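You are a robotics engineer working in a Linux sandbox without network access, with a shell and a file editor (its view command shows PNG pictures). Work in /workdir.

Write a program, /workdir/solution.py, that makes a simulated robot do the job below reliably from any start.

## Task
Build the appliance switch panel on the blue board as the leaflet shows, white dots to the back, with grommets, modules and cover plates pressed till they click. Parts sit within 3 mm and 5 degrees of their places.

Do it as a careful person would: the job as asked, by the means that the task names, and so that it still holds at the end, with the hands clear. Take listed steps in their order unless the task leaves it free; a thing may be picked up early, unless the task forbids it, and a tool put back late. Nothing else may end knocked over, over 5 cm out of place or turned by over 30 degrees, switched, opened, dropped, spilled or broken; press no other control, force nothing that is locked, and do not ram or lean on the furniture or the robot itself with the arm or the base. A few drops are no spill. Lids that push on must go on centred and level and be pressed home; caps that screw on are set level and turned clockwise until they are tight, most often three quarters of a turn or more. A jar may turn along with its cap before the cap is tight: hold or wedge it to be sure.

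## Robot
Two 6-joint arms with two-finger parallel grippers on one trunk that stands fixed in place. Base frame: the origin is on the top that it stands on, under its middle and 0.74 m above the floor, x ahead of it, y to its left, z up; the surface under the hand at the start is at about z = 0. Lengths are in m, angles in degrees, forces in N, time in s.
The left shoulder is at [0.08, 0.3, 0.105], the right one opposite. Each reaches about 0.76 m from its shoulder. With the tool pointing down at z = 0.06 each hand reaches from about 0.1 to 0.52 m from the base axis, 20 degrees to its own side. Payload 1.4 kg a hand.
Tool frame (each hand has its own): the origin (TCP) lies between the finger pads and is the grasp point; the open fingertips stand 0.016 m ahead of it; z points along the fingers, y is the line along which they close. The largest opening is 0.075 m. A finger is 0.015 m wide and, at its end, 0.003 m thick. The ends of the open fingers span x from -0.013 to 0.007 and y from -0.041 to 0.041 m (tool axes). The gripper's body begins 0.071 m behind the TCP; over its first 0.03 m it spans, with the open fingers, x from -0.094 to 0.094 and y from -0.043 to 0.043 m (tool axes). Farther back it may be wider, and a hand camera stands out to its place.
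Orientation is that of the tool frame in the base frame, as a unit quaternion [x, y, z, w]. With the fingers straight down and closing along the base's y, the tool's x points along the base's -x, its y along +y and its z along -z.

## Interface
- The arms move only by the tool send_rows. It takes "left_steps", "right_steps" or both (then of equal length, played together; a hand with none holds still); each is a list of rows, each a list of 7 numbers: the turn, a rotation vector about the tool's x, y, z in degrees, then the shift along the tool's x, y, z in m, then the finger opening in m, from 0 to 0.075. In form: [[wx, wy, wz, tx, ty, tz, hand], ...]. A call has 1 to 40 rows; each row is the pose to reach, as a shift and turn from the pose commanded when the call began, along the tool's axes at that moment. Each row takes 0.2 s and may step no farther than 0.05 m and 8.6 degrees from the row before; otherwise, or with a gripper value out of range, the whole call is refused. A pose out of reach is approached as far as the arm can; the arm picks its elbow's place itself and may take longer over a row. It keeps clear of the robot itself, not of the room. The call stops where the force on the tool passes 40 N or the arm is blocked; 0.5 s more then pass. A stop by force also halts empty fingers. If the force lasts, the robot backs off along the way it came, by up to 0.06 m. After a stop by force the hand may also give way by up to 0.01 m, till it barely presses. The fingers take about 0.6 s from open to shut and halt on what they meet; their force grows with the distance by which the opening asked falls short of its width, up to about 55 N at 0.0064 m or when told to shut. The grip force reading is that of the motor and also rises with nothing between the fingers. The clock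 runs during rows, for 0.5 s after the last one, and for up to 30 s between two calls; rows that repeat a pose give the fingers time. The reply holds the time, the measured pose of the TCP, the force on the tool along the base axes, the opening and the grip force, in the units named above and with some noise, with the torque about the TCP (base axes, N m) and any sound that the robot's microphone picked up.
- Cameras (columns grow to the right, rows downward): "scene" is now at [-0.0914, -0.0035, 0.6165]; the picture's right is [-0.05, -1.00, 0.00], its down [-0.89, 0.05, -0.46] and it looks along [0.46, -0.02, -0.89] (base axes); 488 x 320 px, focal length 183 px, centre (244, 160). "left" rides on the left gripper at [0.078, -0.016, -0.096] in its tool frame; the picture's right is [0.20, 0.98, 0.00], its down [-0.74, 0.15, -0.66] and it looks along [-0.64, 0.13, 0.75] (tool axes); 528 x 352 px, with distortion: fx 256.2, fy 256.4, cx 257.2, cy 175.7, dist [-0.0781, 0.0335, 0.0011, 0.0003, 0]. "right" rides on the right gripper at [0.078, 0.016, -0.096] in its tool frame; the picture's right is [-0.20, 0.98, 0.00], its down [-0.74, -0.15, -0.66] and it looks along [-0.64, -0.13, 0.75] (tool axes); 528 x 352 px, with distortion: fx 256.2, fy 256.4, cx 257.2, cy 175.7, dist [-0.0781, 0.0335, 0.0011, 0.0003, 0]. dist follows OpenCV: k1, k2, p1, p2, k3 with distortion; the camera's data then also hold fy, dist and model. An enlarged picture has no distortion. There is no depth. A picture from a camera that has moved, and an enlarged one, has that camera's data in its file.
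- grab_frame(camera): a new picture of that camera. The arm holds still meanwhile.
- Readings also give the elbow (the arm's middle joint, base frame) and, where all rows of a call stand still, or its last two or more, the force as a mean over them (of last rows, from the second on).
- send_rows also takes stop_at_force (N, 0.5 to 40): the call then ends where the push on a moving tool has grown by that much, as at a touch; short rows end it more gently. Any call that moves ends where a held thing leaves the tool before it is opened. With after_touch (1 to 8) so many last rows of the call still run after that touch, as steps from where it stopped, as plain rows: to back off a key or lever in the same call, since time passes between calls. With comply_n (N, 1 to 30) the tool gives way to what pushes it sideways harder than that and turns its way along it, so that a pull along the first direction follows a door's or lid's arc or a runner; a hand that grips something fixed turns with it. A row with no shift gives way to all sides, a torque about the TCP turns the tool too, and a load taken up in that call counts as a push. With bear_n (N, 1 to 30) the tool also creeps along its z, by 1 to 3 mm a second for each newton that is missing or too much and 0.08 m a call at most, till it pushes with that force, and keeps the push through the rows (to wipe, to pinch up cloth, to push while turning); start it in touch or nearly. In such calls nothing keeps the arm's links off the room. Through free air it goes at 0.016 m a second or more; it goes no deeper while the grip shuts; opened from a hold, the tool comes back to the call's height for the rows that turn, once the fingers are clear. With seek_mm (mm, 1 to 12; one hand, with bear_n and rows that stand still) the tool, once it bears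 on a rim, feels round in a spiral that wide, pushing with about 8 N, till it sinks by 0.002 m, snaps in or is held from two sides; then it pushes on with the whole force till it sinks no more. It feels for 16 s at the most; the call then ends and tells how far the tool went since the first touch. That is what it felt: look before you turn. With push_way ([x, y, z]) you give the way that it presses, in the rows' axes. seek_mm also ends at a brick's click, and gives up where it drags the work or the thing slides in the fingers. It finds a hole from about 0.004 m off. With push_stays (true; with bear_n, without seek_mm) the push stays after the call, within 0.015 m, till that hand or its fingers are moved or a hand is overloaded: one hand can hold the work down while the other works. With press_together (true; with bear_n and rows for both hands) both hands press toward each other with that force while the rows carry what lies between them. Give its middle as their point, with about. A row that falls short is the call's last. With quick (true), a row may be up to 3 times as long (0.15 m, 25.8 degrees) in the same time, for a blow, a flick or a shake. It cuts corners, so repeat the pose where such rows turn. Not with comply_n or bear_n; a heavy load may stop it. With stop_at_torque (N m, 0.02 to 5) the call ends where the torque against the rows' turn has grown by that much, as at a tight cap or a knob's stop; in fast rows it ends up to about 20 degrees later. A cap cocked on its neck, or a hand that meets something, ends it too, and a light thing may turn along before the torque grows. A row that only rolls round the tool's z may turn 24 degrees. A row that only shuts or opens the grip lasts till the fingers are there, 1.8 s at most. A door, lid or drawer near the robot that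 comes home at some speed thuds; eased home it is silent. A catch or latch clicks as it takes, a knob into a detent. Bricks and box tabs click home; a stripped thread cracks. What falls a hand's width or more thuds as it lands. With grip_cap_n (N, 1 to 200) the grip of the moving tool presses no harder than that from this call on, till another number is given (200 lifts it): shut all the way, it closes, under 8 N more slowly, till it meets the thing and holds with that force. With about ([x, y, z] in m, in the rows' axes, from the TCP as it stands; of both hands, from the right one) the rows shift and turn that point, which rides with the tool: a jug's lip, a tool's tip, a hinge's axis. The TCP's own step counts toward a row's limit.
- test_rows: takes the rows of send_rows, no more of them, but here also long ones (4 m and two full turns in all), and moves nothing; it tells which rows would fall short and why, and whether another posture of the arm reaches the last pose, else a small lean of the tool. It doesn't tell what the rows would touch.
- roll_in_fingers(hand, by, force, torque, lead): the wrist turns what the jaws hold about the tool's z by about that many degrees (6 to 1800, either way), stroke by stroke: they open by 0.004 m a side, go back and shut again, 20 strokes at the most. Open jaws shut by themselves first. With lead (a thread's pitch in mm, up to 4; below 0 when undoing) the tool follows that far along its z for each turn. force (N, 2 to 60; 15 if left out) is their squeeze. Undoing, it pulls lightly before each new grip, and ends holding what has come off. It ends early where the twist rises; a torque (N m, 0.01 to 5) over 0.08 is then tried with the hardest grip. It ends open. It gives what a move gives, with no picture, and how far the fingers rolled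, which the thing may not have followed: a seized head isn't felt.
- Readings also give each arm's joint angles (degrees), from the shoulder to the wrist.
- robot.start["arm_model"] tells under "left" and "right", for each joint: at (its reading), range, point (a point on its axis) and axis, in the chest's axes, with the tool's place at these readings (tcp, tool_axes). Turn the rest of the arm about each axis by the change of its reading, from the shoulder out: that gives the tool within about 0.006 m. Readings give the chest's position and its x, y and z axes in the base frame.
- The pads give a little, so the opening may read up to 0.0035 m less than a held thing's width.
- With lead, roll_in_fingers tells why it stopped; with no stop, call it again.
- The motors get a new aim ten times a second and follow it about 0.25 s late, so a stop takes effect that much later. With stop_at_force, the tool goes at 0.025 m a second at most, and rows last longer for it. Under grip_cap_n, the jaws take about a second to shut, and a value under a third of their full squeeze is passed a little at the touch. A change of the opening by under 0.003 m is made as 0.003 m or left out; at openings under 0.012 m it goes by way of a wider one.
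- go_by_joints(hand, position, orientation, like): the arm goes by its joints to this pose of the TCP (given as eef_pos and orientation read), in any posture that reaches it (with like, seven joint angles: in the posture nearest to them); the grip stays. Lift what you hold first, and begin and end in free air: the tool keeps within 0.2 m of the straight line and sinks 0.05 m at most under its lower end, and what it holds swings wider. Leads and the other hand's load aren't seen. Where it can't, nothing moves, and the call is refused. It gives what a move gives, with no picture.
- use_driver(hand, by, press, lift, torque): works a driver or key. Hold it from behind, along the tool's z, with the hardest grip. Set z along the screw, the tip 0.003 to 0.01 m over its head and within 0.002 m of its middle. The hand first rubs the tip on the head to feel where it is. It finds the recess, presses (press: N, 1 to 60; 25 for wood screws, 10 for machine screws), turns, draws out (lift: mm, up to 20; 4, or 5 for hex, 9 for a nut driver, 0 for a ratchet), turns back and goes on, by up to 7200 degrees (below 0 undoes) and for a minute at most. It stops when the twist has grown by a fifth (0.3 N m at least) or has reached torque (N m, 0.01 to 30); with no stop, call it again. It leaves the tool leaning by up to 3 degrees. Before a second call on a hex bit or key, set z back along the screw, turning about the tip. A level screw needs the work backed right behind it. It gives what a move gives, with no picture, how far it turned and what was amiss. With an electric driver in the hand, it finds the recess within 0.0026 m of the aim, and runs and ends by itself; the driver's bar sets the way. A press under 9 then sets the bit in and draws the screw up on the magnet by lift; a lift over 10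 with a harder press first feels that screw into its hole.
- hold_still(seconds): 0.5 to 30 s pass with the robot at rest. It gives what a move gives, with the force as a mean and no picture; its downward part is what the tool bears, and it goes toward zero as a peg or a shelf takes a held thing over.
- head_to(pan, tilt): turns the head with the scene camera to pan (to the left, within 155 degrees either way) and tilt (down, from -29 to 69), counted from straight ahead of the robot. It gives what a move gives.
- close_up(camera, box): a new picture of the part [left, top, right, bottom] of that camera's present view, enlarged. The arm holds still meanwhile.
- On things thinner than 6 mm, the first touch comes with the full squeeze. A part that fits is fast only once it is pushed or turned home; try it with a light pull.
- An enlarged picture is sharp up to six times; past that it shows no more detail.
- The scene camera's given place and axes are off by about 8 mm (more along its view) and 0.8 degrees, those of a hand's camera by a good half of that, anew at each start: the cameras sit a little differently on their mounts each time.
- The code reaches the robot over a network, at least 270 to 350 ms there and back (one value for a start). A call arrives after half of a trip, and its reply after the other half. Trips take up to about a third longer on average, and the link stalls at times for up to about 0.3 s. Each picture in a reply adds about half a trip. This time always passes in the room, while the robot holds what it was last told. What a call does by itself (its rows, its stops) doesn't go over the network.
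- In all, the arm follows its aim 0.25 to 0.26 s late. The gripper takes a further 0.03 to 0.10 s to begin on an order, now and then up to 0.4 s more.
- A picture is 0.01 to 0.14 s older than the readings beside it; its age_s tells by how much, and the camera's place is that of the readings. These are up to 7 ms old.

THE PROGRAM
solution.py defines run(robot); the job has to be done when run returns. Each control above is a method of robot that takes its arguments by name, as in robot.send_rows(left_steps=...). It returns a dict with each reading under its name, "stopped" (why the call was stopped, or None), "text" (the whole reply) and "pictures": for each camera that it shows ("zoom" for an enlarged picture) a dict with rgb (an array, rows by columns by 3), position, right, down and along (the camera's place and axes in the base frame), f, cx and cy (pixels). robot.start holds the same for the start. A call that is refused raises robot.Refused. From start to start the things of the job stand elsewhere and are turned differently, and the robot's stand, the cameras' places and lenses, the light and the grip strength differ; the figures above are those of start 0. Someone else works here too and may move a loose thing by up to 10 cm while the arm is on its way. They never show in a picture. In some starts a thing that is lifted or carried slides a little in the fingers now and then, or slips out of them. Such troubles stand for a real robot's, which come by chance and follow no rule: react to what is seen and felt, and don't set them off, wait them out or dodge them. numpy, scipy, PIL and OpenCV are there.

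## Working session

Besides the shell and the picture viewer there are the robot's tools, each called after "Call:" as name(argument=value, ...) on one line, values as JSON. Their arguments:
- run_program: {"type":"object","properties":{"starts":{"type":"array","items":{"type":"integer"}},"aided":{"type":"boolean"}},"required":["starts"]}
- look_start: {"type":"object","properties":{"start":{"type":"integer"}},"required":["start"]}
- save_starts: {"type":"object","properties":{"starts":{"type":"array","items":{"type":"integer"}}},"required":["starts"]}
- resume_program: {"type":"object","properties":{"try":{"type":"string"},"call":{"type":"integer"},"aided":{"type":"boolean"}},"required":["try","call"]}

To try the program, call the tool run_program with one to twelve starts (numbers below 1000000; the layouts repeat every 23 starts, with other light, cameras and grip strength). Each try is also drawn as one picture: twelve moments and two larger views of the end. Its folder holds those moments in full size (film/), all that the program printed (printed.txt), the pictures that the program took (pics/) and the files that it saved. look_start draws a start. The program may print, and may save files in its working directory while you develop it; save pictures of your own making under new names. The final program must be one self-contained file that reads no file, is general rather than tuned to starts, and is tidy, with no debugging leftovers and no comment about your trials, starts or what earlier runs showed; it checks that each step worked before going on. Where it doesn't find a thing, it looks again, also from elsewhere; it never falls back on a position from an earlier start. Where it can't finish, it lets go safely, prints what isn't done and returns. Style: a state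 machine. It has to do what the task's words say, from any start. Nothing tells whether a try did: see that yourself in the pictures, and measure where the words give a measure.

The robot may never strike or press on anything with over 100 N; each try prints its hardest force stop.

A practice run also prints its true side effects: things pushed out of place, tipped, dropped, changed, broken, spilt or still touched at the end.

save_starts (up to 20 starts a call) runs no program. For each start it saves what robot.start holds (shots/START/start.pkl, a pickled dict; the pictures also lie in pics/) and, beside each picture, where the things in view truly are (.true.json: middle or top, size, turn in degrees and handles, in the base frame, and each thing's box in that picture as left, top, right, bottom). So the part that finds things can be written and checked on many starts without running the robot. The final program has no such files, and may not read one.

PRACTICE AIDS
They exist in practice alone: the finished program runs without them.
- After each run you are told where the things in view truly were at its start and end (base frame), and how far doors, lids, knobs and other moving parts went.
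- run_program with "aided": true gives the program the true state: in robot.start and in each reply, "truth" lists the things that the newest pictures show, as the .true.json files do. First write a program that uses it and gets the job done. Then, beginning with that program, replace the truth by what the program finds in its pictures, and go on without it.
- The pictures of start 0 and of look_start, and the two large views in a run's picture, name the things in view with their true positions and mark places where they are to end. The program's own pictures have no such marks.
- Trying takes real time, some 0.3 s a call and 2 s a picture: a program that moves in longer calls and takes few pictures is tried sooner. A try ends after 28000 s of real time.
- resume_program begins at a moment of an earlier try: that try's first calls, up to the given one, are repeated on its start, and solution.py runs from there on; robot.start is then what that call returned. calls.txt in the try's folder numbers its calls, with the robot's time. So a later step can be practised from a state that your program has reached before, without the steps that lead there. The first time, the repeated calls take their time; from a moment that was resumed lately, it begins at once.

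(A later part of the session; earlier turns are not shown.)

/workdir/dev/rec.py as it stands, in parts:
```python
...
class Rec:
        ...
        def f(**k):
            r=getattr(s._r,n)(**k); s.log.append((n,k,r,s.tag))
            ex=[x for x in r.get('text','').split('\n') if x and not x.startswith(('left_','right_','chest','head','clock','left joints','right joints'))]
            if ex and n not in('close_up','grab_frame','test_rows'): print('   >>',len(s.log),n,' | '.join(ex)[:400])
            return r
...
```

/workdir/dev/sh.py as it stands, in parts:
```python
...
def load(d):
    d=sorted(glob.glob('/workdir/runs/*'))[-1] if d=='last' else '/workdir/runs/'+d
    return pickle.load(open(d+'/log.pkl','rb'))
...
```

```bash
cd /workdir; cat src/30_vision.py src/40_belief.py
```

```text
# ---------------------------------------------------------------- vision

Match = namedtuple('Match', 'pose twist cov support share')
SPOT_SCORE = 0.2
GUESSES = np.random.default_rng(0).normal(size=(3000, 6)) * np.linspace(0, 1.4, 3000)[:, None] ** 0.5


class View:
    """An undistorted picture. Poses are in the camera's axes here."""

    def __init__(self, picture):
        self.rgb = picture['rgb']
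        self.focal = picture['f']
        self.centre = np.array([picture['cx'], picture['cy']]) - 0.5
        self.size = np.array(self.rgb.shape[1::-1])
        self.image = cv2.GaussianBlur(16 * np.sqrt(self.rgb.astype(np.float32) + 8), (0, 0), 0.7)

    def project(self, points):
        return self.centre + self.focal * points[..., :2] / np.maximum(points[..., 2:], 1)

    def shows(self, points, scene):
        """Which points lie in the picture, with none of the scene's (shape, pose) before them."""
        pixels = self.project(points)
        seen = ((pixels > 3) & (pixels < self.size - 4)).all(1) & (points[:, 2] > 20)
        for shape, pose in scene:
            outline = self.project(apply(pose, shape.corners))
            near = seen & ((pixels > outline.min(0)) & (pixels < outline.max(0))).all(1)
            if near.any():
                back = inv(pose)
                seen[near] = ~shape.hides(apply(back, points[near]), back[:3, 3])
        return seen

    def samples(self, shape, pose, scene):
        """Points on the edges in sight, the edges' normals in the picture, and the share that is in sight."""
        ends = apply(pose, shape.edges)
        gap = max(4.0, 1.2 * self.focal / max(pose[2, 3], 50))
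        length = norm(self.project(ends[:, 1]) - self.project(ends[:, 0]), axis=1)
        count = np.floor(np.minimum(length / gap, 200) + np.arange(len(ends)) * 0.618 % 1).astype(int)
        edge = np.repeat(np.arange(len(ends)), count)
        along = (np.arange(len(edge)) - np.repeat(np.cumsum(count) - count, count) + 0.5) / count[edge]
        direction = ends[edge, 1] - ends[edge, 0]
        points = ends[edge, 0] + direction * along[:, None]
        back = inv(pose)
        facing = ~shape.hides(apply(back, points), back[:3, 3])
        points, direction = points[facing], direction[facing]
        seen = self.shows(points, scene)
        tangent = self.project(points + 1e-3 * direction) - self.project(points)
        tangent /= norm(tangent, axis=1, keepdims=True) + 1e-12
        return points[seen], (tangent[:, ::-1] * (-1, 1))[seen], seen.sum() / max(len(seen), 1)

    def slopes(self, points, normals, pose):
        """How far each edge point moves along its normal, in pixels, with a twist of the thing."""
        depth = points[:, 2:]
        push = np.c_[normals, -(normals * points[:, :2] / depth).sum(1)] * self.focal / depth @ pose[:3, :3]
        return np.c_[np.cross(apply(inv(pose), points), push), push]

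    def contrast(self, points, normals, reach):
        """The offsets along each normal, in half pixels, and the picture's contrast across it there."""
        offsets = np.arange(-2 * reach - 2, 2 * reach + 3) / 2
        profile = 0
        for aside in (-1.5, 0, 1.5):
            middle = self.project(points) + aside * normals[:, ::-1] * (1, -1)
            grid = (middle[:, None] + offsets[:, None] * normals[:, None]).astype(np.float32)
            profile = profile + cv2.remap(self.image, grid, None, cv2.INTER_CUBIC, borderMode=cv2.BORDER_REPLICATE)
        return offsets[1:-1], np.sqrt(((profile[:, 2:] - profile[:, :-2]) ** 2).mean(2)) / 3

    def edges(self, points, normals, reach):
        """The offsets of the contrast's peaks along each normal, and how clear each is (0 to 1)."""
        offsets, contrast = self.contrast(points, normals, reach)
        left, middle, right = contrast[:, :-2], contrast[:, 1:-1], contrast[:, 2:]
        peak = (middle > left) & (middle >= right)
        fine = 0.25 * (left - right) / np.minimum(left + right - 2 * middle, -1e-6)
        return offsets[1:-1] + fine * peak, peak * middle ** 2 / (middle ** 2 + 10)

    def guess(self, shape, pose, cov, scene):
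        """The pose within this uncertainty whose edges fall best on the picture's."""
        points, normals, _ = self.samples(shape, pose, scene)
        if len(points) < 12:
            return pose
        some = slice(None, None, len(points) // 250 + 1)
        twists = GUESSES @ np.linalg.cholesky(cov).T
        moves = self.slopes(points[some], normals[some], pose) @ twists.T
        reach = int(min(3 * moves.std() + 4, 80))
        _, clear = self.edges(points[some], normals[some], reach)
        blur = max(2.0, 0.4 * moves.std())
        clear = cv2.dilate(clear.astype(np.float32), np.ones((1, int(blur) | 1), np.uint8))
        clear = np.pad(cv2.GaussianBlur(clear, (0, 1), blur / 2), ((0, 0), (1, 1)))
        index = np.clip(np.rint(2 * moves).astype(int) + 2 * reach + 1, 0, clear.shape[1] - 1)
        score = np.take_along_axis(clear, index, 1).mean(0) - 0.004 * (GUESSES ** 2).sum(1)
        return pose @ from_twist(twists[score.argmax()])

    def match(self, shape, expected, cov, scene):
        """Fits the shape's edges to the picture, near the expected pose.

        Gives the pose, what the edges alone say (a twist from that pose and its
        covariance), how well the picture supports them and the share of them in sight.
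        """
        cov = cov + np.diag(spread(0.1, 0.1, 0.15, 0.15) ** 2)
        pose = self.guess(shape, expected, cov, scene)
        for width in (1.2, 0.8, 0.5, 0.35):
            points, normals, share = self.samples(shape, pose, scene)
            if len(points) < 12:
                return Match(pose, None, None, 0.0, 0.0)
            width = max(width * self.focal / points[:, 2].mean(), 0.7)
            offsets, clear = self.edges(points, normals, int(3 * width + 2))
            slopes = self.slopes(points, normals, pose)
            prior = to_twist(inv(pose) @ expected)
            twist = np.zeros(6)
            for _ in range(4):
                weight = clear * np.exp(-0.5 * ((offsets - (slopes @ twist)[:, None]) / width) ** 2)
                support = weight.max(1).mean()
                weight /= (weight.sum(1, keepdims=True) + 0.15) * 4 * width ** 2
                info = slopes.T @ (slopes * weight.sum(1, keepdims=True))
                pull = slopes.T @ (weight * offsets).sum(1)
                twist = np.linalg.solve(info + inv(cov), pull + np.linalg.solve(cov, prior))
            pose = pose @ from_twist(twist)
        alone = inv(info + np.diag(spread(30, 30, 50, 50) ** -2))
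        return Match(pose, alone @ (pull - info @ twist), alone, support, share)

    def colour(self, points):
        """The median colour at these points."""
        x, y = np.clip(np.rint(self.project(points)).astype(int), 0, self.size - 1).T
        return np.median(self.rgb[y, x], 0)

    def spot(self, camera, kind, area):
        """Poses on the table, within the area, where the picture shows something like this kind's face."""
        edges = kind.face.edges
        radius = norm(edges[..., :2], axis=2).max()
        cell = 1.25 if radius < 30 else 2.5
        plane = inv(camera) @ shift(*area[0], edges[0, 0, 2]) @ np.diag([cell, cell, 1, 1])
        lens = np.array([[self.focal, 0, self.centre[0]], [0, self.focal, self.centre[1]], [0, 0, 1]])
        size = tuple(((area[1] - area[0]) / cell).astype(int).tolist())
        flat = cv2.warpPerspective(self.image, lens @ plane[:3, [0, 1, 3]], size, borderValue=[np.nan] * 3,
                                   flags=cv2.INTER_LINEAR | cv2.WARP_INVERSE_MAP)
        gx, gy = (np.nan_to_num(cv2.Sobel(flat, cv2.CV_32F, *order, scale=1 / 8)) for order in ((1, 0), (0, 1)))
        power = (gx * gx + gy * gy).sum(2) + 25
        field = [cv2.GaussianBlur(part.sum(2) / power, (0, 0), 0.7) for part in (gx * gx - gy * gy, 2 * gx * gy)]

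        pairs = [(a + (b - a) * t, b - a) for a, b in edges for t in np.arange(0.5, norm(b - a)) / norm(b - a)]
        points, ways = (np.array(column) @ (1, 1j, 0) for column in zip(*pairs))
        half = int(radius / cell) + 2
        yaws = np.arange(0, 1 if kind is GROMMET else 180, 10 if radius < 30 else 4)
        best, turned = np.zeros_like(power), np.zeros_like(power)
        for yaw in yaws:
            spun = np.exp(1j * yaw * DEG)
            cells = np.rint(points * spun / cell + half * (1 + 1j))
            kernel = np.zeros((2 * half + 1,) * 2, complex)
            np.add.at(kernel, (cells.imag.astype(int), cells.real.astype(int)), -(ways * spun / np.abs(ways)) ** 2 / len(ways))
            score = cv2.filter2D(field[0], -1, kernel.real) + cv2.filter2D(field[1], -1, kernel.imag)
            turned[score > best] = yaw
            best = np.maximum(best, score)
        peaks = np.argwhere((best == cv2.dilate(best, np.ones((15, 15), np.uint8))) & (best > SPOT_SCORE))
        peaks = sorted(peaks.tolist(), key=lambda peak: -best[tuple(peak)])
        return [(best[row, column], shift(*(area[0] + cell * np.array([column, row]))) @ turn(z=turned[row, column] - 180))
                for row, column in peaks]
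# ---------------------------------------------------------------- belief

class Belief:
    """A Kalman filter over all uncertain poses and arm errors."""

    def __init__(self):
        self.cov = np.zeros((0, 0))
        self.owners = []

    def add(self, deviations, correct):
        """Takes on new unknowns; correct(change) is called with each change of them."""
        slot = slice(len(self.cov), len(self.cov) + len(deviations))
        self.cov = np.pad(self.cov, (0, len(deviations)))
        self.owners.append((slot, correct))
        self.loosen(slot, deviations)
        return slot

    def loosen(self, slot, deviations):
        self.cov[slot, slot] += np.diag(deviations ** 2)

    def fade(self, slot, deviations, keep=0.0):
        """Forgets all but a share of what is known of these unknowns."""
        self.cov[slot, :] *= keep
        self.cov[:, slot] *= keep
        self.loosen(slot, deviations * np.sqrt(1 - keep ** 2))

    def update(self, slopes, surprise, noise):
        gain = self.cov @ slopes.T @ inv(slopes @ self.cov @ slopes.T + noise)
        self.cov -= gain @ slopes @ self.cov
        self.cov = (self.cov + self.cov.T) / 2
        change = gain @ surprise
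        for slot, correct in self.owners:
            correct(change[slot])


class Body:
    """Something at an uncertain offset from its parent; with no parent, from the base frame."""

    def __init__(self, belief, parent, offset, deviations):
        self.belief, self.parent, self.offset = belief, parent, offset
        self.slot = belief.add(deviations, self.correct)

    def correct(self, twist):
        self.offset = self.offset @ from_twist(twist)

    def attach(self, parent, offset, deviations):
        self.parent, self.offset = parent, offset
        self.belief.fade(self.slot, deviations)

    @property
    def pose(self):
        return self.offset if self.parent is None else self.parent.pose @ self.offset

    def slopes(self):
        """The twist of this body for a change in each of the filter's unknowns."""
        if self.parent is None:
            slopes = np.zeros((6, len(self.belief.cov)))
        else:
            slopes = adjoint(inv(self.offset)) @ self.parent.slopes()
        slopes[:, self.slot] += np.eye(6)
        return slopes

    def seen_from(self, camera):
        """Its pose in the camera's axes, that pose's slopes and its covariance."""
        pose = inv(camera.pose) @ self.pose
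        slopes = self.slopes() - adjoint(inv(pose)) @ camera.slopes()
        return pose, slopes, slopes @ self.belief.cov @ slopes.T

    def observe(self, camera, match):
        pose, slopes, _ = self.seen_from(camera)
        surprise = to_twist(inv(pose) @ match.pose) + match.twist
        self.belief.update(slopes, surprise, match.cov + np.diag(spread(0.15, 0.1, 0.1, 0.1) ** 2))
```

```bash
cd /workdir; cat src/50_arm.py; cat dev/build.py dev/rec.py dev/e1.py dev/sh.py dev/dbg.py dev/truth.py dev/t5.py
```

```text
# ---------------------------------------------------------------- arm

JOINTS = [0, 1, 3, 4, 5, 6]
PLAY = 0.12 * DEG           # how far the first joint trails its reading
WOBBLE = spread(0.12, 0.12, 0.5, 0.5)
WIDE_OPEN = 75.0
PICTURE = (528, 352)


class Setback(Exception):
    """A step didn't work out; the job has to look and choose anew."""


def camera_reading(picture):
    axes = Rotation.from_matrix(np.c_[picture['right'], picture['down'], picture['along']])
    return frame(axes.as_matrix(), 1e3 * np.asarray(picture['position']))


class Linkage:
    """An arm's kinematics as read, and as they truly are with the errors learnt so far."""

    def __init__(self, start, side, belief):
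        model, chest = start['arm_model'][side], np.array(start['chest position'])
        self.zero = np.radians(model['at'])[JOINTS]
        self.limits = np.radians(model['range'])[JOINTS]
        self.axes = np.array(model['axis'])[JOINTS]
        self.axes /= norm(self.axes, axis=1, keepdims=True)
        self.points = 1e3 * (np.array(model['point'])[JOINTS] + chest)
        self.base = self.points[0] * (1, 1, 0)
        self.home = frame(Rotation.from_matrix(np.transpose(model['tool_axes'])).as_matrix(), 1e3 * (model['tcp'] + chest))
        self.errors = np.zeros((4, 6))      # joint offsets, sag for each mm of lever, base twist, tool twist
        deviations = np.r_[[1.5 * DEG] * 6, [0.003 * DEG] * 6, spread(0.7, 0.3, 4, 4), spread(0.7, 0.7, 2, 2)]
        self.belief, self.slot = belief, belief.add(deviations, self.correct)
        self.joints = self.zero
        self.play = np.zeros(6)

    def correct(self, change):
        self.errors += change.reshape(4, 6)

    def as_read(self, joints):
        """The tool's pose, and its twist for a turn of each joint."""
        pose, axes, points = np.eye(4), [], []
        for axis, point, angle in zip(self.axes, self.points, joints - self.zero):
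            axes.append(pose[:3, :3] @ axis)
            points.append(apply(pose, point))
            turned = rotation(axis * angle)
            pose = pose @ frame(turned, point - turned @ point)
        pose = pose @ self.home
        return pose, np.c_[axes @ pose[:3, :3], np.cross(axes, pose[:3, 3] - points) @ pose[:3, :3]].T

    def levers(self, joints):
        """The lever of the hand's weight about each joint."""
        pose, slopes = self.as_read(joints)
        return -pose[2, :3] @ (slopes[3:] + np.cross(slopes[:3].T, (0, 0, -100)).T)

    def truly(self, joints):
        offsets, sag, base, tool = self.errors
        pose, slopes = self.as_read(joints + offsets + sag * self.levers(joints))
        return shift(*self.base) @ from_twist(base) @ shift(*-self.base) @ pose @ from_twist(tool), slopes

    @property
    def pose(self):
        return self.truly(self.joints - self.play)[0]

    def slopes(self):
        pose, by_joint = self.truly(self.joints)
        slopes = np.zeros((6, len(self.belief.cov)))
        by_base = adjoint(inv(pose) @ shift(*self.base))
        slopes[:, self.slot] = np.c_[by_joint, by_joint * self.levers(self.joints), by_base, np.eye(6)]
        return slopes

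    @staticmethod
    def invert(model, goal, joints):
        for _ in range(16):
            pose, slopes = model(joints)
            error = to_twist(inv(pose) @ goal)
            if np.abs(error * (100, 100, 100, 1, 1, 1)).max() < 0.01:
                return joints
            step = np.linalg.lstsq(slopes, error, rcond=None)[0]
            joints = joints + step * min(1, 0.5 / np.abs(step).max())
        return None

    def solve(self, goal, margin=3):
        """The joint readings that put the tool at this pose, or None if it is out of reach."""
        offset = goal[:3, 3] - self.base
        bearing = np.arctan2(offset[1], offset[0]) / DEG
        roll = (bearing - heading(goal)) % 360 - 180
        joints = self.invert(self.truly, goal, np.radians([bearing, 15, 90, 60, 90, roll]))
        if joints is not None and (np.abs(joints - self.limits.mean(1)) < np.ptp(self.limits, axis=1) / 2 - margin * DEG).all():
            return joints
        return None

    def solve_leaning(self, goal):
        """As solve, with the fingers leaning outward as far as the reach demands."""
        axis = np.cross(goal[:3, 3] - self.base, (0, 0, 1))
        for lean in range(0, 50, 3):
            joints = self.solve(frame(rotation(axis / norm(axis) * lean * DEG) @ goal[:3, :3], goal[:3, 3]))
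            if joints is not None:
                return joints
        return None


class Arm:
    """One arm with its gripper and camera."""

    def __init__(self, robot, side, belief):
        self.robot, self.side, self.belief = robot, side, belief
        self.linkage = Linkage(robot.start, side, belief)
        self.hand = Body(belief, self.linkage, np.eye(4), WOBBLE)
        self.reply = robot.start
        self.aim = self.reading
        self.linkage.joints = self.linkage.invert(self.linkage.as_read, self.aim, self.linkage.zero)
        self.mount = inv(self.aim) @ camera_reading(robot.start['pictures'][side])
        self.camera = Body(belief, self.hand, self.mount, spread(0.6, 0.6, 5, 5))
        self.lens = View(robot.start['pictures'][side])
        self.asked = WIDE_OPEN

    @property
    def reading(self):
        axes = Rotation.from_quat(self.reply[self.side + '_orientation']).as_matrix()
        return frame(axes, 1e3 * np.array(self.reply[self.side + '_eef_pos']))

    @property
    def opening(self):
        return 1e3 * self.reply[self.side + '_opening']

    @property
    def joints(self):
        return self.linkage.joints

    def note(self, reading):
        """Takes in a new reading of the tool's pose."""
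        linkage = self.linkage
        joints = linkage.invert(linkage.as_read, reading, np.radians(self.reply[self.side + '_joint angles'])[JOINTS])
        moved = joints - linkage.joints
        linkage.joints = joints
        linkage.play[0] = np.clip(linkage.play[0] + moved[0], -PLAY, PLAY)
        keep = np.exp(-np.abs(moved).max() / (6 * DEG))
        self.hand.offset = from_twist(keep * to_twist(self.hand.offset))
        self.belief.fade(self.hand.slot, WOBBLE, keep)

    def rows(self, poses):
        twists = [to_twist(inv(self.aim) @ pose) for pose in poses]
        return {self.side + '_steps': [np.r_[twist[:3] / DEG, twist[3:] / 1e3, self.asked / 1e3].tolist() for twist in twists]}

    def send(self, poses, **options):
        """Runs through these poses, as read. True if nothing stopped it."""
        for first in range(0, len(poses), 40):
            batch = poses[first:first + 40]
            self.reply = self.robot.send_rows(**self.rows(batch), **options)
            self.note(self.reading)
            if self.reply['stopped'] or 'out of reach' in self.reply['text']:
                self.aim = self.reading
                return False
            self.aim = batch[-1]
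        return True

    def commanded(self):
        return self.linkage.invert(self.linkage.as_read, self.aim, self.joints)

    def follow(self, path, pace=35.0, **options):
        """Goes through these joint readings, by at most pace mm a row."""
        poses = []
        for start, end in itertools.pairwise([self.commanded(), *path]):
            for count in itertools.count(1):
                leg = [self.linkage.as_read(joints)[0] for joints in np.linspace(start, end, count + 1)]
                if all((np.array(apart(*pair)) < (pace, 8)).all() for pair in itertools.pairwise(leg)):
                    break
            poses += leg[1:]
        return self.send(poses, **options)

    def move(self, goal, pace=6.0, **options):
        """Takes the hand straight to a pose nearby; the command keeps its lead over the arm."""
        start, ahead = self.hand.pose, inv(self.hand.offset)
        twist = to_twist(inv(start) @ goal)
        count = max(int(max(norm(twist[3:]) / pace, norm(twist[:3]) / (4 * DEG))) + 1, 3)
        joints = self.joints - self.linkage.play
        lead, path = self.commanded() - joints, []
        for share in np.arange(1, count + 1) / count:
            joints = self.linkage.invert(self.linkage.truly, start @ from_twist(share * twist) @ ahead, joints)
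            if joints is None:
                raise Setback('the hand cannot reach its place')
            path.append(joints + lead)
        return self.follow(path, **options)

    def grip(self, opening, **options):
        self.asked = min(opening, WIDE_OPEN)
        return self.send([self.aim] * 2, **options)

    def snap(self, points=None):
        """A picture, enlarged to show these points if any are given."""
        size = np.array(PICTURE)
        middle, zoom = size / 2, 1
        if points is not None:
            pixels = np.clip(self.lens.project(apply(inv(self.camera.pose), points)), 0, size)
            zoom = np.clip((size / (np.ptp(pixels, axis=0) + 24)).min(), 1, 4)
            middle = np.clip((pixels.min(0) + pixels.max(0)) / 2, size / zoom / 2, size - size / zoom / 2)
        box = np.rint(np.r_[middle - size / zoom / 2, middle + size / zoom / 2]).astype(int).tolist()
        picture = self.robot.close_up(camera=self.side, box=box)['pictures']['zoom']
        self.note(camera_reading(picture) @ inv(self.mount))
        return View(picture)

    def calibrate(self):
        """Finds where the camera sits on the hand, from the open fingers in its picture."""
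        self.grip(WIDE_OPEN)
        fingers = hand_shape(self.opening)
        view = self.snap(apply(self.hand.pose, fingers.edges.reshape(-1, 3)))
        for _ in range(2):
            pose, _, cov = self.hand.seen_from(self.camera)
            match = view.match(fingers, pose, cov, [])
            if match.support < 0.6:
                return False
            self.hand.observe(self.camera, match)
        return True
"""build.py [extra dev files...]: concatenates src/*.py (+ extras) into solution.py; always writes dev/core.py"""
import sys,glob
core='\n\n'.join(open(f).read() for f in sorted(glob.glob('/workdir/src/*.py')))
open('/workdir/dev/core.py','w').write(core)
open('/workdir/solution.py','w').write(core+''.join('\n\n'+open('/workdir/dev/'+f).read() for f in sys.argv[1:]))
import pickle as _pk, time as _time
np.set_printoptions(precision=2,suppress=True,linewidth=200)
class Rec:
    """records every call"""
    def __init__(s,robot): s._r=robot; s.start=robot.start; s.log=[]; s.Refused=robot.Refused; s.tag=''
    def __getattr__(s,n):
        def f(**k):
            r=getattr(s._r,n)(**k); s.log.append((n,k,r,s.tag))
            ex=[x for x in r.get('text','').split('\n') if x and not x.startswith(('left_','right_','chest','head','clock','left joints','right joints'))]
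            if ex and n not in('close_up','grab_frame','test_rows'): print('   >>',len(s.log),n,' | '.join(ex)[:400])
            return r
        return f
    def save(s): _pk.dump((s.start,s.log),open('log.pkl','wb'))
def run(robot):
    robot=Rec(robot)
    try:
        B=Belief(); A=Arm(robot,'right',B); Lf=Arm(robot,'left',B)
        q=np.radians([0,-30,110,75,90,0]); q[0]=Lf.joints[0]
        Lf.follow([q,np.radians([25,-30,110,75,90,0])])
        first=True
        for j in ([0,-10,100,70,60,90],[30,-10,100,70,60,90],[30,15,65,80,60,90],[-15,5,80,78,60,90],[-40,-10,100,70,60,90],[-65,-20,105,80,60,90],[-15,-25,110,85,120,-90],[15,5,80,78,120,-90]):
            q=np.radians(j); p=q.copy(); p[0]=A.joints[0]
            A.follow([p,q] if first else [q])
            if first:
                robot.tag='finger'; print(A.calibrate(),to_twist(inv(A.mount)@A.camera.offset)*([1/DEG]*3+[1]*3)); first=False; A.grip(0)
            robot.tag='wide'; A.snap()
        robot.tag=''
        robot.head_to(pan=-10,tilt=35); p=robot.grab_frame(camera='scene')['pictures']['scene']
        A.follow([np.radians([-20,-30,110,75,90,0])]); robot.tag='leaflet'
        y=[t for t in robot.start['truth'] if 'mounting board' in t['name']][0]['centre'][1]
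        d=np.array([.62,y-.08,.06])-p['position']; u=p['cx']+p['f']*(d@p['right'])/(d@p['along']); v=p['cy']+p['f']*(d@p['down'])/(d@p['along']); w=p['f']*.17
        robot.close_up(camera='scene',box=[int(u-w),int(v-w*.66),int(u+w),int(v+w*.66)])
    finally: robot.save()
"""sh.py run cols scale [tags or indices or a:b] -> pics/m.png"""
import sys,pickle,glob,numpy as np,cv2
from PIL import Image
def load(d):
    d=sorted(glob.glob('/workdir/runs/*'))[-1] if d=='last' else '/workdir/runs/'+d
    return pickle.load(open(d+'/log.pkl','rb'))
def mont(ims,cols,k=1,out='m'):
    w,h=int(528*k),int(352*k); M=np.zeros((h*((len(ims)+cols-1)//cols),w*cols,3),np.uint8)
    for i,m in enumerate(ims): M[i//cols*h:][:h,i%cols*w:][:,:w]=cv2.resize(m,(w,h),interpolation=cv2.INTER_AREA if m.shape[1]>w else cv2.INTER_CUBIC)
    Image.fromarray(M).save(f'/workdir/pics/{out}.png')
if __name__=='__main__':
    st,L=load(sys.argv[1]); sel=sys.argv[4:]; ims=[]
    for i,(n,k,r,tag) in enumerate(L):
        if n in('close_up','grab_frame') and(tag in sel or str(i) in sel or any(':' in s and int(s.split(':')[0])<=i<int(s.split(':')[1]) for s in sel)):
            m=list(r['pictures'].values())[0]['rgb'].copy(); cv2.putText(m,str(i),(4,22),0,.7,(255,0,255),2); ims.append(m)
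    mont(ims,int(sys.argv[2]),float(sys.argv[3])); print(len(ims))
import sys,pickle,time; sys.path.insert(0,'/workdir/dev')
from core import *
from sh import load,mont
np.set_printoptions(precision=2,suppress=True,linewidth=200)
U=np.r_[[1/DEG]*3,[1]*3]
def draw(view,items,scene=(),k=2,im=None):
    if im is None: im=cv2.resize((255*(view.rgb/255.)**.7).astype(np.uint8),None,fx=k,fy=k,interpolation=cv2.INTER_CUBIC)
    for sh,T in items:
        P,_,_=view.samples(sh,T,[s for s in scene if s[1] is not T])
        for x,y in np.round((view.project(P)+.5)*k-.5).astype(int): im[y,x]=(255,0,255); im[y,x+1]=(0,255,0); im[y+1,x]=(255,0,255); im[y+1,x+1]=(0,255,0)
    return im
class Fake:
    def __init__(s,run): s.start,s.log=load(run); s.i=0
    def __getattr__(s,n):
        def f(**k):
            while s.log[s.i][0]!=n: s.i+=1
            s.i+=1; s.last=s.log[s.i-1][2]; return s.last
        return f
from core import *
def kind_of(n):
    for k,w in((BOARD,'mounting board'),(YOKE,'grid yoke'),(SWITCH,'switch module'),(CARRIER,'fuse carrier'),(FUSE,'fuse module'),(BLANK,'blank module'),(GROMMET,'cable grommet'),(COVER,'brass cover')):
        if w in n: return k
def all_truth(st,L):
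    th={}
    for r in [st]+[l[2] for l in L]:
        for t in r.get('truth') or []:
            k=kind_of(t['name'])
            if k: th[(t['name'],tuple(t['centre'][:2]))]=(k,t['name'].split()[0],shift(t['centre'][0]*1e3,t['centre'][1]*1e3)@turn(z=t['yaw']))
    return list(th.values())
from dbg import *
from truth import *
import glob
AREA=np.array([[40.,-660],[640,260]]); out=[]
for d in sorted(glob.glob('/workdir/runs/016*'))[int(sys.argv[1])::2]:
    r=Fake(d.split('/')[-1]); TH=all_truth(r.start,r.log); A=Arm(r,'right',Belief())
    A.reply=r.log[1][2]; A.calibrate()
    for i,l in enumerate(r.log):
        if l[3]!='wide' or l[0]!='close_up': continue
        r.i=i; A.reply=r.log[i-1][2]; v=A.snap(); cam=A.camera.pose; hand=[(hand_shape(0),inv(A.camera.offset))]
        t0=time.time()
        for k in KINDS:
            for sc,T in v.spot(cam,k,AREA)[:12]:
                M=inv(cam)@T; ray=inv(M)[:3,3]; cov=np.diag(spread(2.5,4,1.5,1.5)**2); cov[3:,3:]+=np.outer(ray,ray)*.03**2
                best=None
                for f in([0,180] if k in(BOARD,SWITCH) else [0]):
                    F=turn(z=f); Ad=adjoint(inv(F)); m=v.match(k.shape,M@F,Ad@cov@Ad.T,hand)
                    if best is None or m.support>best.support: best=m
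                dist=[norm((t[2]-T)[:2,3]) for t in TH]; j=int(np.argmin(dist))
                out.append(dict(run=d,i=i,kind=k.name,spot=sc,sup=best.support,share=best.share,d=dist[j],tk=TH[j][0].name,tc=TH[j][1],j=j,col=v.colour(apply(best.pose,k.patch)),grey=np.median(v.rgb[:200].reshape(-1,3),0),z=M[2,3],xy=T[:2,3],M=best.pose))
        print(d[-7:],i,len(TH),round(time.time()-t0,1),len(out),flush=True)
pickle.dump(out,open(f'/tmp/t5_{sys.argv[1]}.pkl','wb'))
```

```bash
cd /workdir; ls /tmp/t5_*; ls runs; cat > dev/t6.py <<'E'
import pickle,numpy as np,collections
np.set_printoptions(precision=2,suppress=True,linewidth=200)
D=pickle.load(open('/tmp/t5_0.pkl','rb'))+pickle.load(open('/tmp/t5_1.pkl','rb'))
for k in ['board','grommet','yoke','switch','blank','fuse','carrier','cover']:
    R=[d for d in D if d['kind']==k]
    # best per (run,i,j) with right kind and near
    G=collections.defaultdict(list)
    for d in R:
        if d['tk']==k and d['d']<28: G[d['run'],d['i'],d['j']].append(d)
    T=[max(g,key=lambda d:d['sup']) for g in G.values()]
    T=[t for t in T if t['share']>.7]
    ids={id(t) for g in G.values() for t in g}
    F=[d for d in R if id(d) not in ids and d['share']>.7]
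    q=lambda a:np.percentile(a,[0,5,25,50,75,95,100])
    print(k,len(T),len(F))
    print('  true spot',q([t['spot'] for t in T]),'sup',q([t['sup'] for t in T]))
    print('  false spot',q([t['spot'] for t in F]),'sup',q([t['sup'] for t in F]))
    print('  worst false',[(f['tk'],round(f['d']),round(float(f['spot']),2),round(f['sup'],2)) for f in sorted(F,key=lambda d:-d['sup'])[:6]])
E
python3 dev/t6.py
```

```text
/tmp/t5_0.pkl
/tmp/t5_1.pkl
002_start1
003_start0
004_start19
005_start0
006_start0
007_start0
008_start0
009_start0
010_start0
011_start1
011_start13
011_start4
011_start9
012_start0
012_start4
013_start0
014_start0
015_start0
016_start2
016_start3
016_start5
016_start6
016_start7
016_start8
board 12 320
  true spot [0.43 0.46 0.5  0.53 0.55 0.59 0.6 ] sup [0.44 0.5  0.63 0.74 0.85 0.89 0.9 ]
  false spot [0.2  0.22 0.24 0.27 0.32 0.41 0.49] sup [0.08 0.11 0.16 0.22 0.27 0.34 0.57]
  worst false [('board', 79, 0.27, np.float64(0.57)), ('board', 36, 0.49, np.float64(0.45)), ('board', 31, 0.46, np.float64(0.42)), ('board', 141, 0.3, np.float64(0.39)), ('board', 34, 0.38, np.float64(0.38)), ('board', 104, 0.31, np.float64(0.38))]
grommet 40 472
  true spot [0.47 0.7  0.8  0.88 0.9  0.93 0.93] sup [0.37 0.63 0.69 0.75 0.81 0.86 0.9 ]
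  false spot [0.35 0.4  0.44 0.49 0.54 0.58 0.65] sup [0.23 0.33 0.4  0.46 0.51 0.58 0.64]
  worst false [('switch', 13, 0.58, np.float64(0.64)), ('switch', 6, 0.55, np.float64(0.63)), ('switch', 3, 0.52, np.float64(0.63)), ('board', 88, 0.44, np.float64(0.63)), ('grommet', 134, 0.48, np.float64(0.62)), ('grommet', 201, 0.5, np.float64(0.62))]
yoke 25 457
  true spot [0.39 0.42 0.48 0.51 0.57 0.64 0.65] sup [0.42 0.42 0.56 0.67 0.75 0.85 0.86]
  false spot [0.22 0.23 0.25 0.28 0.31 0.37 0.48] sup [0.1  0.2  0.27 0.33 0.39 0.49 0.63]
  worst false [('yoke', 36, 0.48, np.float64(0.63)), ('grommet', 135, 0.29, np.float64(0.6)), ('yoke', 29, 0.45, np.float64(0.58)), ('switch', 185, 0.39, np.float64(0.57)), ('switch', 203, 0.33, np.float64(0.56)), ('grommet', 104, 0.26, np.float64(0.56))]
switch 82 413
  true spot [0.5  0.57 0.63 0.67 0.72 0.76 0.77] sup [0.56 0.59 0.64 0.67 0.71 0.75 0.77]
  false spot [0.4  0.48 0.53 0.57 0.65 0.73 0.77] sup [0.21 0.3  0.37 0.44 0.53 0.62 0.68]
  worst false [('fuse', 3, 0.73, np.float64(0.68)), ('fuse', 7, 0.7, np.float64(0.67)), ('switch', 53, 0.72, np.float64(0.66)), ('fuse', 13, 0.72, np.float64(0.66)), ('yoke', 48, 0.59, np.float64(0.66)), ('fuse', 13, 0.7, np.float64(0.65))]
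blank 18 479
  true spot [0.48 0.5  0.55 0.61 0.63 0.69 0.73] sup [0.51 0.51 0.63 0.66 0.7  0.81 0.84]
  false spot [0.38 0.46 0.51 0.54 0.63 0.79 0.85] sup [0.18 0.3  0.42 0.53 0.65 0.78 0.83]
  worst false [('fuse', 7, 0.82, np.float64(0.83)), ('fuse', 10, 0.83, np.float64(0.83)), ('fuse', 10, 0.81, np.float64(0.83)), ('switch', 3, 0.61, np.float64(0.82)), ('fuse', 15, 0.79, np.float64(0.82)), ('fuse', 5, 0.78, np.float64(0.81))]
fuse 53 462
  true spot [0.48 0.74 0.77 0.8  0.81 0.83 0.83] sup [0.63 0.69 0.75 0.8  0.82 0.86 0.88]
  false spot [0.32 0.39 0.43 0.46 0.5  0.6  0.84] sup [0.2  0.29 0.39 0.51 0.58 0.66 0.84]
  worst false [('carrier', 56, 0.78, np.float64(0.84)), ('switch', 52, 0.83, np.float64(0.84)), ('carrier', 61, 0.77, np.float64(0.83)), ('carrier', 58, 0.79, np.float64(0.83)), ('fuse', 60, 0.84, np.float64(0.82)), ('carrier', 60, 0.77, np.float64(0.82))]
carrier 89 415
  true spot [0.53 0.59 0.65 0.68 0.72 0.74 0.77] sup [0.64 0.68 0.75 0.8  0.84 0.89 0.9 ]
  false spot [0.43 0.47 0.54 0.57 0.64 0.74 0.8 ] sup [0.27 0.43 0.54 0.61 0.68 0.76 0.81]
  worst false [('switch', 14, 0.48, np.float64(0.81)), ('carrier', 33, 0.56, np.float64(0.81)), ('fuse', 5, 0.72, np.float64(0.81)), ('board', 88, 0.62, np.float64(0.8)), ('carrier', 31, 0.67, np.float64(0.8)), ('fuse', 13, 0.74, np.float64(0.8))]
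cover 22 384
  true spot [0.63 0.66 0.7  0.75 0.81 0.84 0.86] sup [0.69 0.7  0.74 0.8  0.81 0.84 0.86]
  false spot [0.28 0.3  0.33 0.36 0.45 0.56 0.74] sup [0.15 0.21 0.25 0.33 0.44 0.59 0.74]
  worst false [('yoke', 14, 0.53, np.float64(0.74)), ('cover', 32, 0.74, np.float64(0.73)), ('board', 58, 0.49, np.float64(0.67)), ('grommet', 143, 0.34, np.float64(0.67)), ('board', 47, 0.5, np.float64(0.67)), ('board', 33, 0.61, np.float64(0.66))]
```

```bash
cd /workdir; python3 dev/sh.py 016_start2 3 0.9 wide
```

```text
8
```

View /workdir/pics/m.png

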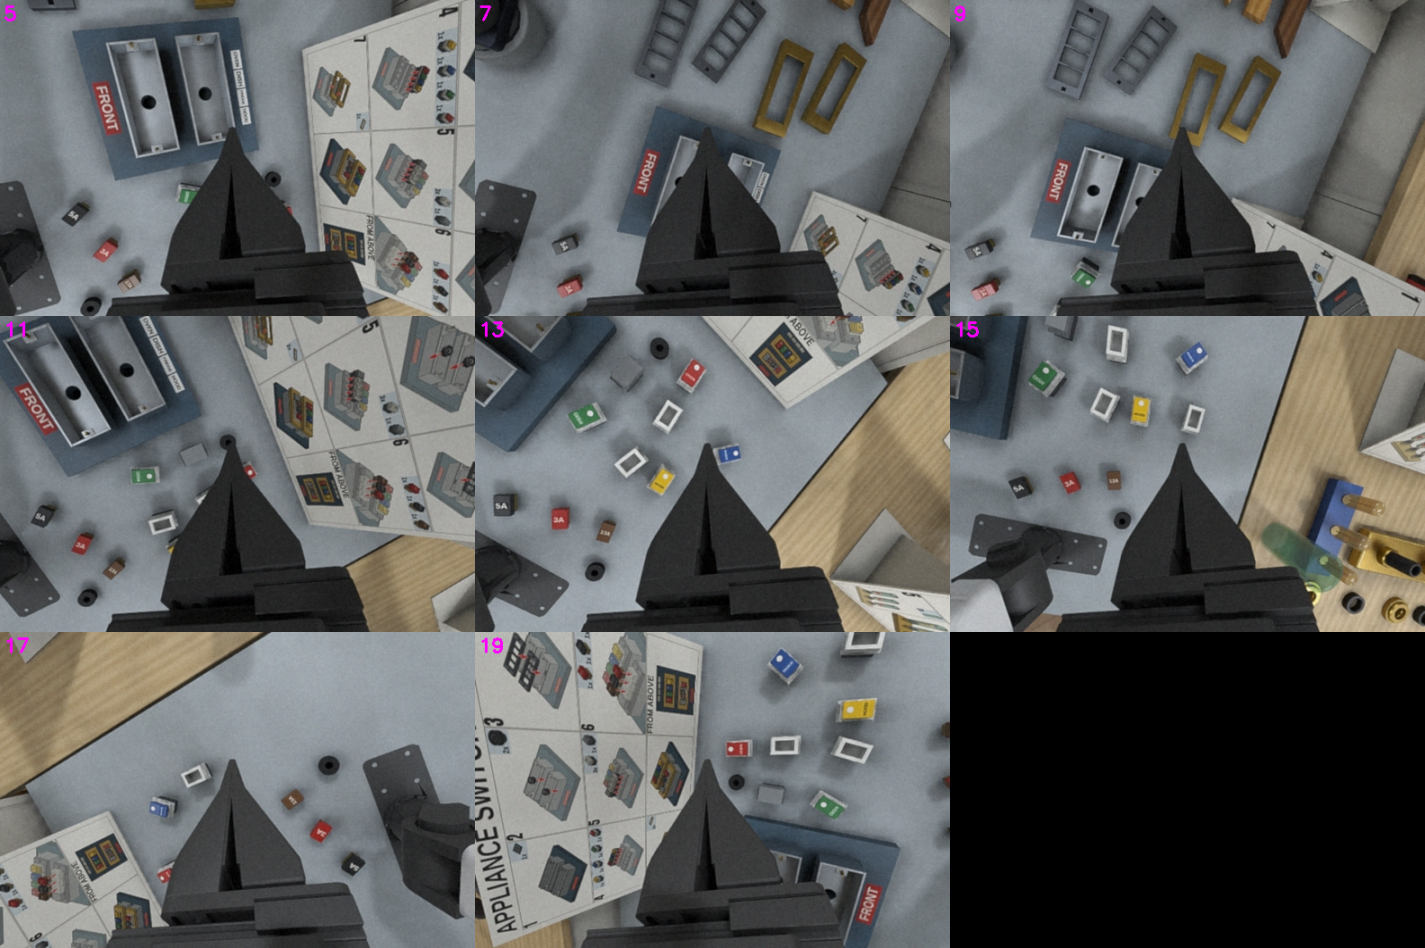

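```bash
cd /workdir; cat > dev/t7.py <<'E'
import pickle,numpy as np,collections
np.set_printoptions(precision=2,suppress=True,linewidth=200)
D=pickle.load(open('/tmp/t5_0.pkl','rb'))+pickle.load(open('/tmp/t5_1.pkl','rb'))
G=collections.defaultdict(list)
for d in D:
    if d['tk']==d['kind'] and d['d']<22 and d['share']>.7 and d['sup']>.55: G[d['run'],d['i'],d['j']].append(d)
C=collections.defaultdict(list)
for g in G.values():
    t=max(g,key=lambda d:d['sup']); C[t['kind'],t['tc'],t['run'][-1]].append(np.r_[t['col']/t['grey'],t['grey']])
for k in sorted(C):
    a=np.array(C[k]); print(k,len(a),np.median(a,0),'min',a.min(0)[:3],'max',a.max(0)[:3])
E
python3 dev/t7.py
```

```text
('blank', 'grey', '2') 2 [  0.94   0.93   0.94 122.5  127.5  130.5 ] min [0.89 0.88 0.87] max [0.99 0.99 1.01]
('blank', 'grey', '3') 2 [  0.92   0.94   1.02 144.5  134.5  114.  ] min [0.91 0.91 0.96] max [0.93 0.97 1.07]
('blank', 'grey', '5') 4 [  0.92   0.94   1.   150.5  144.   133.  ] min [0.87 0.92 0.93] max [0.98 0.98 1.12]
('blank', 'grey', '6') 3 [  0.99   1.01   1.03 137.   134.   116.  ] min [0.96 0.97 1.01] max [1.01 1.02 1.2 ]
('blank', 'grey', '7') 2 [  1.01   1.01   1.02 147.5  140.   128.5 ] min [0.99 0.99 1.  ] max [1.03 1.03 1.04]
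('blank', 'grey', '8') 3 [  0.96   0.96   1.01 133.   122.   111.  ] min [0.9  0.94 1.01] max [0.98 0.99 1.01]
('board', 'blue', '2') 2 [  0.55   0.63   0.7  115.5  120.75 124.5 ] min [0.49 0.57 0.66] max [0.62 0.69 0.75]
('board', 'blue', '3') 2 [  0.54   0.65   0.74 129.   122.5  111.5 ] min [0.54 0.65 0.72] max [0.55 0.66 0.76]
('board', 'blue', '5') 2 [  0.53   0.61   0.67 141.5  141.   145.5 ] min [0.53 0.6  0.65] max [0.53 0.62 0.69]
('board', 'blue', '6') 2 [  0.55   0.64   0.71 132.5  130.   124.  ] min [0.51 0.6  0.66] max [0.58 0.67 0.75]
('board', 'blue', '7') 2 [  0.52   0.62   0.7  147.5  140.   128.5 ] min [0.5  0.59 0.66] max [0.54 0.65 0.74]
('board', 'blue', '8') 1 [  0.52   0.6    0.67 159.   152.   141.  ] min [0.52 0.6  0.67] max [0.52 0.6  0.67]
('carrier', 'black', '2') 7 [  0.44   0.43   0.45 119.   125.5  122.  ] min [0.24 0.24 0.25] max [0.89 0.89 0.89]
('carrier', 'black', '3') 3 [  0.42   0.4    0.42 135.   129.   113.  ] min [0.4 0.4 0.4] max [0.6  0.59 0.6 ]
('carrier', 'black', '5') 2 [  0.35   0.35   0.35 153.5  154.5  159.5 ] min [0.32 0.31 0.31] max [0.39 0.38 0.39]
('carrier', 'black', '6') 2 [  0.44   0.42   0.42 139.5  138.5  131.5 ] min [0.35 0.33 0.34] max [0.53 0.51 0.5 ]
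('carrier', 'black', '7') 3 [  0.31   0.29   0.3  144.   136.   121.  ] min [0.3  0.29 0.27] max [0.5  0.49 0.48]
('carrier', 'black', '8') 6 [  0.36   0.34   0.34 138.   128.5  116.5 ] min [0.29 0.28 0.28] max [0.63 0.66 0.75]
('carrier', 'brown', '2') 4 [  0.71   0.53   0.45 133.   135.   124.5 ] min [0.62 0.44 0.31] max [0.8  0.59 0.47]
('carrier', 'brown', '3') 4 [  0.67   0.49   0.38 145.5  136.5  114.  ] min [0.64 0.45 0.32] max [0.72 0.54 0.45]
('carrier', 'brown', '5') 3 [  0.64   0.47   0.38 154.   146.   139.  ] min [0.62 0.44 0.32] max [0.67 0.5  0.4 ]
('carrier', 'brown', '6') 3 [  0.66   0.5    0.44 146.   141.   116.  ] min [0.63 0.47 0.36] max [0.81 0.65 0.66]
('carrier', 'brown', '7') 2 [  0.73   0.54   0.42 166.5  155.5  131.5 ] min [0.71 0.53 0.41] max [0.75 0.55 0.43]
('carrier', 'brown', '8') 4 [  0.63   0.47   0.36 134.5  122.5  107.5 ] min [0.62 0.46 0.34] max [0.66 0.51 0.41]
('carrier', 'red', '2') 6 [  1.12   0.4    0.4  125.   129.75 124.5 ] min [0.95 0.27 0.23] max [1.64 1.22 1.23]
('carrier', 'red', '3') 3 [  1.11   0.47   0.46 145.   137.   115.  ] min [0.98 0.27 0.23] max [1.13 0.49 0.5 ]
('carrier', 'red', '5') 4 [  1.17   0.43   0.44 150.5  144.   133.  ] min [1.12 0.42 0.38] max [1.22 0.5  0.52]
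('carrier', 'red', '6') 6 [  1.18   0.46   0.46 140.   136.5  119.5 ] min [1.06 0.34 0.3 ] max [1.26 0.63 0.68]
('carrier', 'red', '7') 6 [  1.1    0.41   0.39 158.   147.25 128.5 ] min [0.98 0.27 0.23] max [1.28 0.63 0.59]
('carrier', 'red', '8') 7 [  1.04   0.36   0.34 136.   123.   111.  ] min [0.92 0.3  0.26] max [1.24 0.73 0.72]
('cover', 'brass', '2') 4 [  0.8    0.62   0.3  109.5  114.5  117.5 ] min [0.75 0.57 0.27] max [0.88 0.69 0.33]
('cover', 'brass', '3') 1 [  0.89   0.7    0.31 124.   119.   109.  ] min [0.89 0.7  0.31] max [0.89 0.7  0.31]
('cover', 'brass', '5') 1 [  1.     0.79   0.39 127.   127.   132.  ] min [1.   0.79 0.39] max [1.   0.79 0.39]
('cover', 'brass', '6') 4 [  1.22   1.01   0.52 141.   139.5  131.  ] min [0.98 0.77 0.38] max [1.42 1.17 0.61]
('cover', 'brass', '7') 4 [  0.96   0.77   0.36 138.   131.5  119.  ] min [0.73 0.56 0.28] max [1.08 0.87 0.43]
('cover', 'brass', '8') 4 [  1.45   1.24   0.66 133.   127.   116.  ] min [1.17 0.94 0.45] max [1.8  1.55 0.84]
('fuse', 'white', '2') 10 [  1.55   1.53   1.64 133.   136.   127.  ] min [1.36 1.34 1.33] max [1.71 1.68 1.7 ]
('fuse', 'white', '3') 10 [  1.51   1.53   1.65 145.5  136.   113.  ] min [1.31 1.31 1.31] max [1.6  1.6  1.79]
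('fuse', 'white', '5') 7 [  1.54   1.55   1.63 154.   146.   139.  ] min [1.49 1.46 1.4 ] max [1.7  1.68 1.74]
('fuse', 'white', '6') 7 [  1.55   1.57   1.62 140.   134.   116.  ] min [1.53 1.53 1.54] max [1.63 1.63 1.87]
('fuse', 'white', '7') 7 [  1.46   1.51   1.65 166.   153.   120.  ] min [1.42 1.43 1.43] max [1.61 1.62 1.77]
('fuse', 'white', '8') 12 [  1.58   1.62   1.69 136.   123.   111.  ] min [1.33 1.31 1.29] max [1.68 1.7  1.77]
('grommet', 'cable', '2') 7 [  0.33   0.31   0.33 133.   136.   127.  ] min [0.26 0.26 0.27] max [0.35 0.35 0.39]
('grommet', 'cable', '3') 6 [  0.31   0.3    0.34 145.5  136.   110.  ] min [0.29 0.27 0.28] max [0.35 0.35 0.35]
('grommet', 'cable', '5') 4 [  0.33   0.32   0.33 156.5  157.5  161.  ] min [0.27 0.27 0.27] max [0.34 0.36 0.4 ]
('grommet', 'cable', '6') 8 [  0.29   0.29   0.3  140.   136.   115.5 ] min [0.27 0.26 0.26] max [0.34 0.34 0.36]
('grommet', 'cable', '7') 8 [  0.31   0.31   0.33 154.   141.5  128.  ] min [0.29 0.28 0.28] max [0.39 0.38 0.38]
('grommet', 'cable', '8') 6 [  0.34   0.33   0.34 136.   125.5  113.  ] min [0.29 0.29 0.3 ] max [0.35 0.36 0.38]
('switch', 'blue', '2') 4 [  0.44   0.62   1.01 134.   137.5  134.5 ] min [0.37 0.57 0.95] max [0.6  0.69 1.16]
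('switch', 'blue', '3') 3 [  0.66   0.78   1.15 145.   137.   115.  ] min [0.59 0.69 0.94] max [0.66 0.8  1.24]
('switch', 'blue', '5') 2 [  0.36   0.54   0.99 153.5  150.5  144.  ] min [0.34 0.54 0.9 ] max [0.39 0.55 1.07]
('switch', 'blue', '6') 4 [  0.55   0.7    1.07 138.5  133.5  119.  ] min [0.39 0.56 0.93] max [0.7  0.79 1.18]
('switch', 'blue', '7') 4 [  0.49   0.64   1.02 158.   147.25 134.  ] min [0.44 0.58 0.88] max [0.61 0.76 1.19]
('switch', 'blue', '8') 3 [  0.41   0.58   1.06 136.   128.   115.  ] min [0.36 0.58 0.98] max [0.61 0.75 1.07]
('switch', 'green', '2') 4 [  0.47   0.82   0.56 132.   135.   124.5 ] min [0.37 0.71 0.48] max [0.6  0.95 0.65]
('switch', 'green', '3') 3 [  0.47   0.84   0.56 146.   136.   113.  ] min [0.42 0.78 0.56] max [0.48 0.85 0.6 ]
('switch', 'green', '5') 4 [  0.52   0.88   0.58 150.5  144.   133.  ] min [0.4  0.75 0.54] max [0.53 0.93 0.66]
('switch', 'green', '6') 4 [  0.51   0.88   0.6  138.5  133.5  115.5 ] min [0.46 0.84 0.58] max [0.53 0.9  0.66]
('switch', 'green', '7') 4 [  0.48   0.84   0.57 160.   147.25 124.  ] min [0.42 0.79 0.52] max [0.55 0.93 0.61]
('switch', 'green', '8') 6 [  0.5    0.85   0.57 134.5  122.5  110.5 ] min [0.44 0.8  0.51] max [0.57 0.9  0.64]
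('switch', 'red', '2') 2 [  1.1    0.41   0.4  134.   137.5  134.5 ] min [1.04 0.35 0.32] max [1.17 0.47 0.48]
('switch', 'red', '3') 3 [  1.18   0.53   0.53 138.   130.   113.  ] min [1.15 0.45 0.41] max [1.2  0.55 0.58]
('switch', 'red', '5') 3 [  1.14   0.4    0.39 154.   146.   139.  ] min [1.13 0.35 0.31] max [1.16 0.48 0.53]
('switch', 'red', '6') 3 [  1.18   0.49   0.52 140.   134.   116.  ] min [1.18 0.46 0.43] max [1.24 0.66 0.76]
('switch', 'red', '7') 2 [  1.12   0.37   0.35 160.5  149.75 130.5 ] min [1.1  0.36 0.32] max [1.14 0.38 0.38]
('switch', 'red', '8') 4 [  1.19   0.38   0.35 134.5  122.5  107.5 ] min [1.13 0.37 0.32] max [1.19 0.56 0.58]
('switch', 'yellow', '2') 3 [  1.48   1.23   0.3  133.   136.   127.  ] min [1.43 1.14 0.28] max [1.5  1.23 0.33]
('switch', 'yellow', '3') 3 [  1.45   1.2    0.34 146.   136.   113.  ] min [1.42 1.19 0.26] max [1.46 1.21 0.36]
('switch', 'yellow', '5') 3 [  1.44   1.2    0.32 154.   146.   139.  ] min [1.43 1.15 0.27] max [1.5  1.3  0.35]
('switch', 'yellow', '6') 3 [  1.46   1.2    0.27 140.   134.   116.  ] min [1.41 1.17 0.27] max [1.48 1.21 0.35]
('switch', 'yellow', '7') 3 [  1.39   1.17   0.25 166.   153.   120.  ] min [1.39 1.15 0.25] max [1.4  1.19 0.27]
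('switch', 'yellow', '8') 3 [  1.49   1.25   0.27 136.   123.   104.  ] min [1.47 1.24 0.27] max [1.54 1.26 0.29]
('yoke', 'grid', '2') 4 [  0.66   0.67   0.69 109.5  114.5  117.5 ] min [0.51 0.5  0.51] max [0.83 0.86 0.92]
('yoke', 'grid', '3') 1 [  0.57   0.57   0.59 115.   111.   101.  ] min [0.57 0.57 0.59] max [0.57 0.57 0.59]
('yoke', 'grid', '5') 4 [  0.88   0.89   0.93 137.5  138.5  143.5 ] min [0.7  0.7  0.73] max [0.99 1.01 1.06]
('yoke', 'grid', '6') 3 [  0.74   0.76   0.81 139.   138.   130.  ] min [0.63 0.63 0.65] max [0.86 0.87 0.93]
('yoke', 'grid', '7') 4 [  0.58   0.59   0.61 138.   131.5  119.  ] min [0.51 0.5  0.51] max [0.68 0.7  0.74]
('yoke', 'grid', '8') 4 [  0.79   0.81   0.86 133.   127.   116.  ] min [0.66 0.67 0.69] max [1.19 1.21 1.3 ]
```

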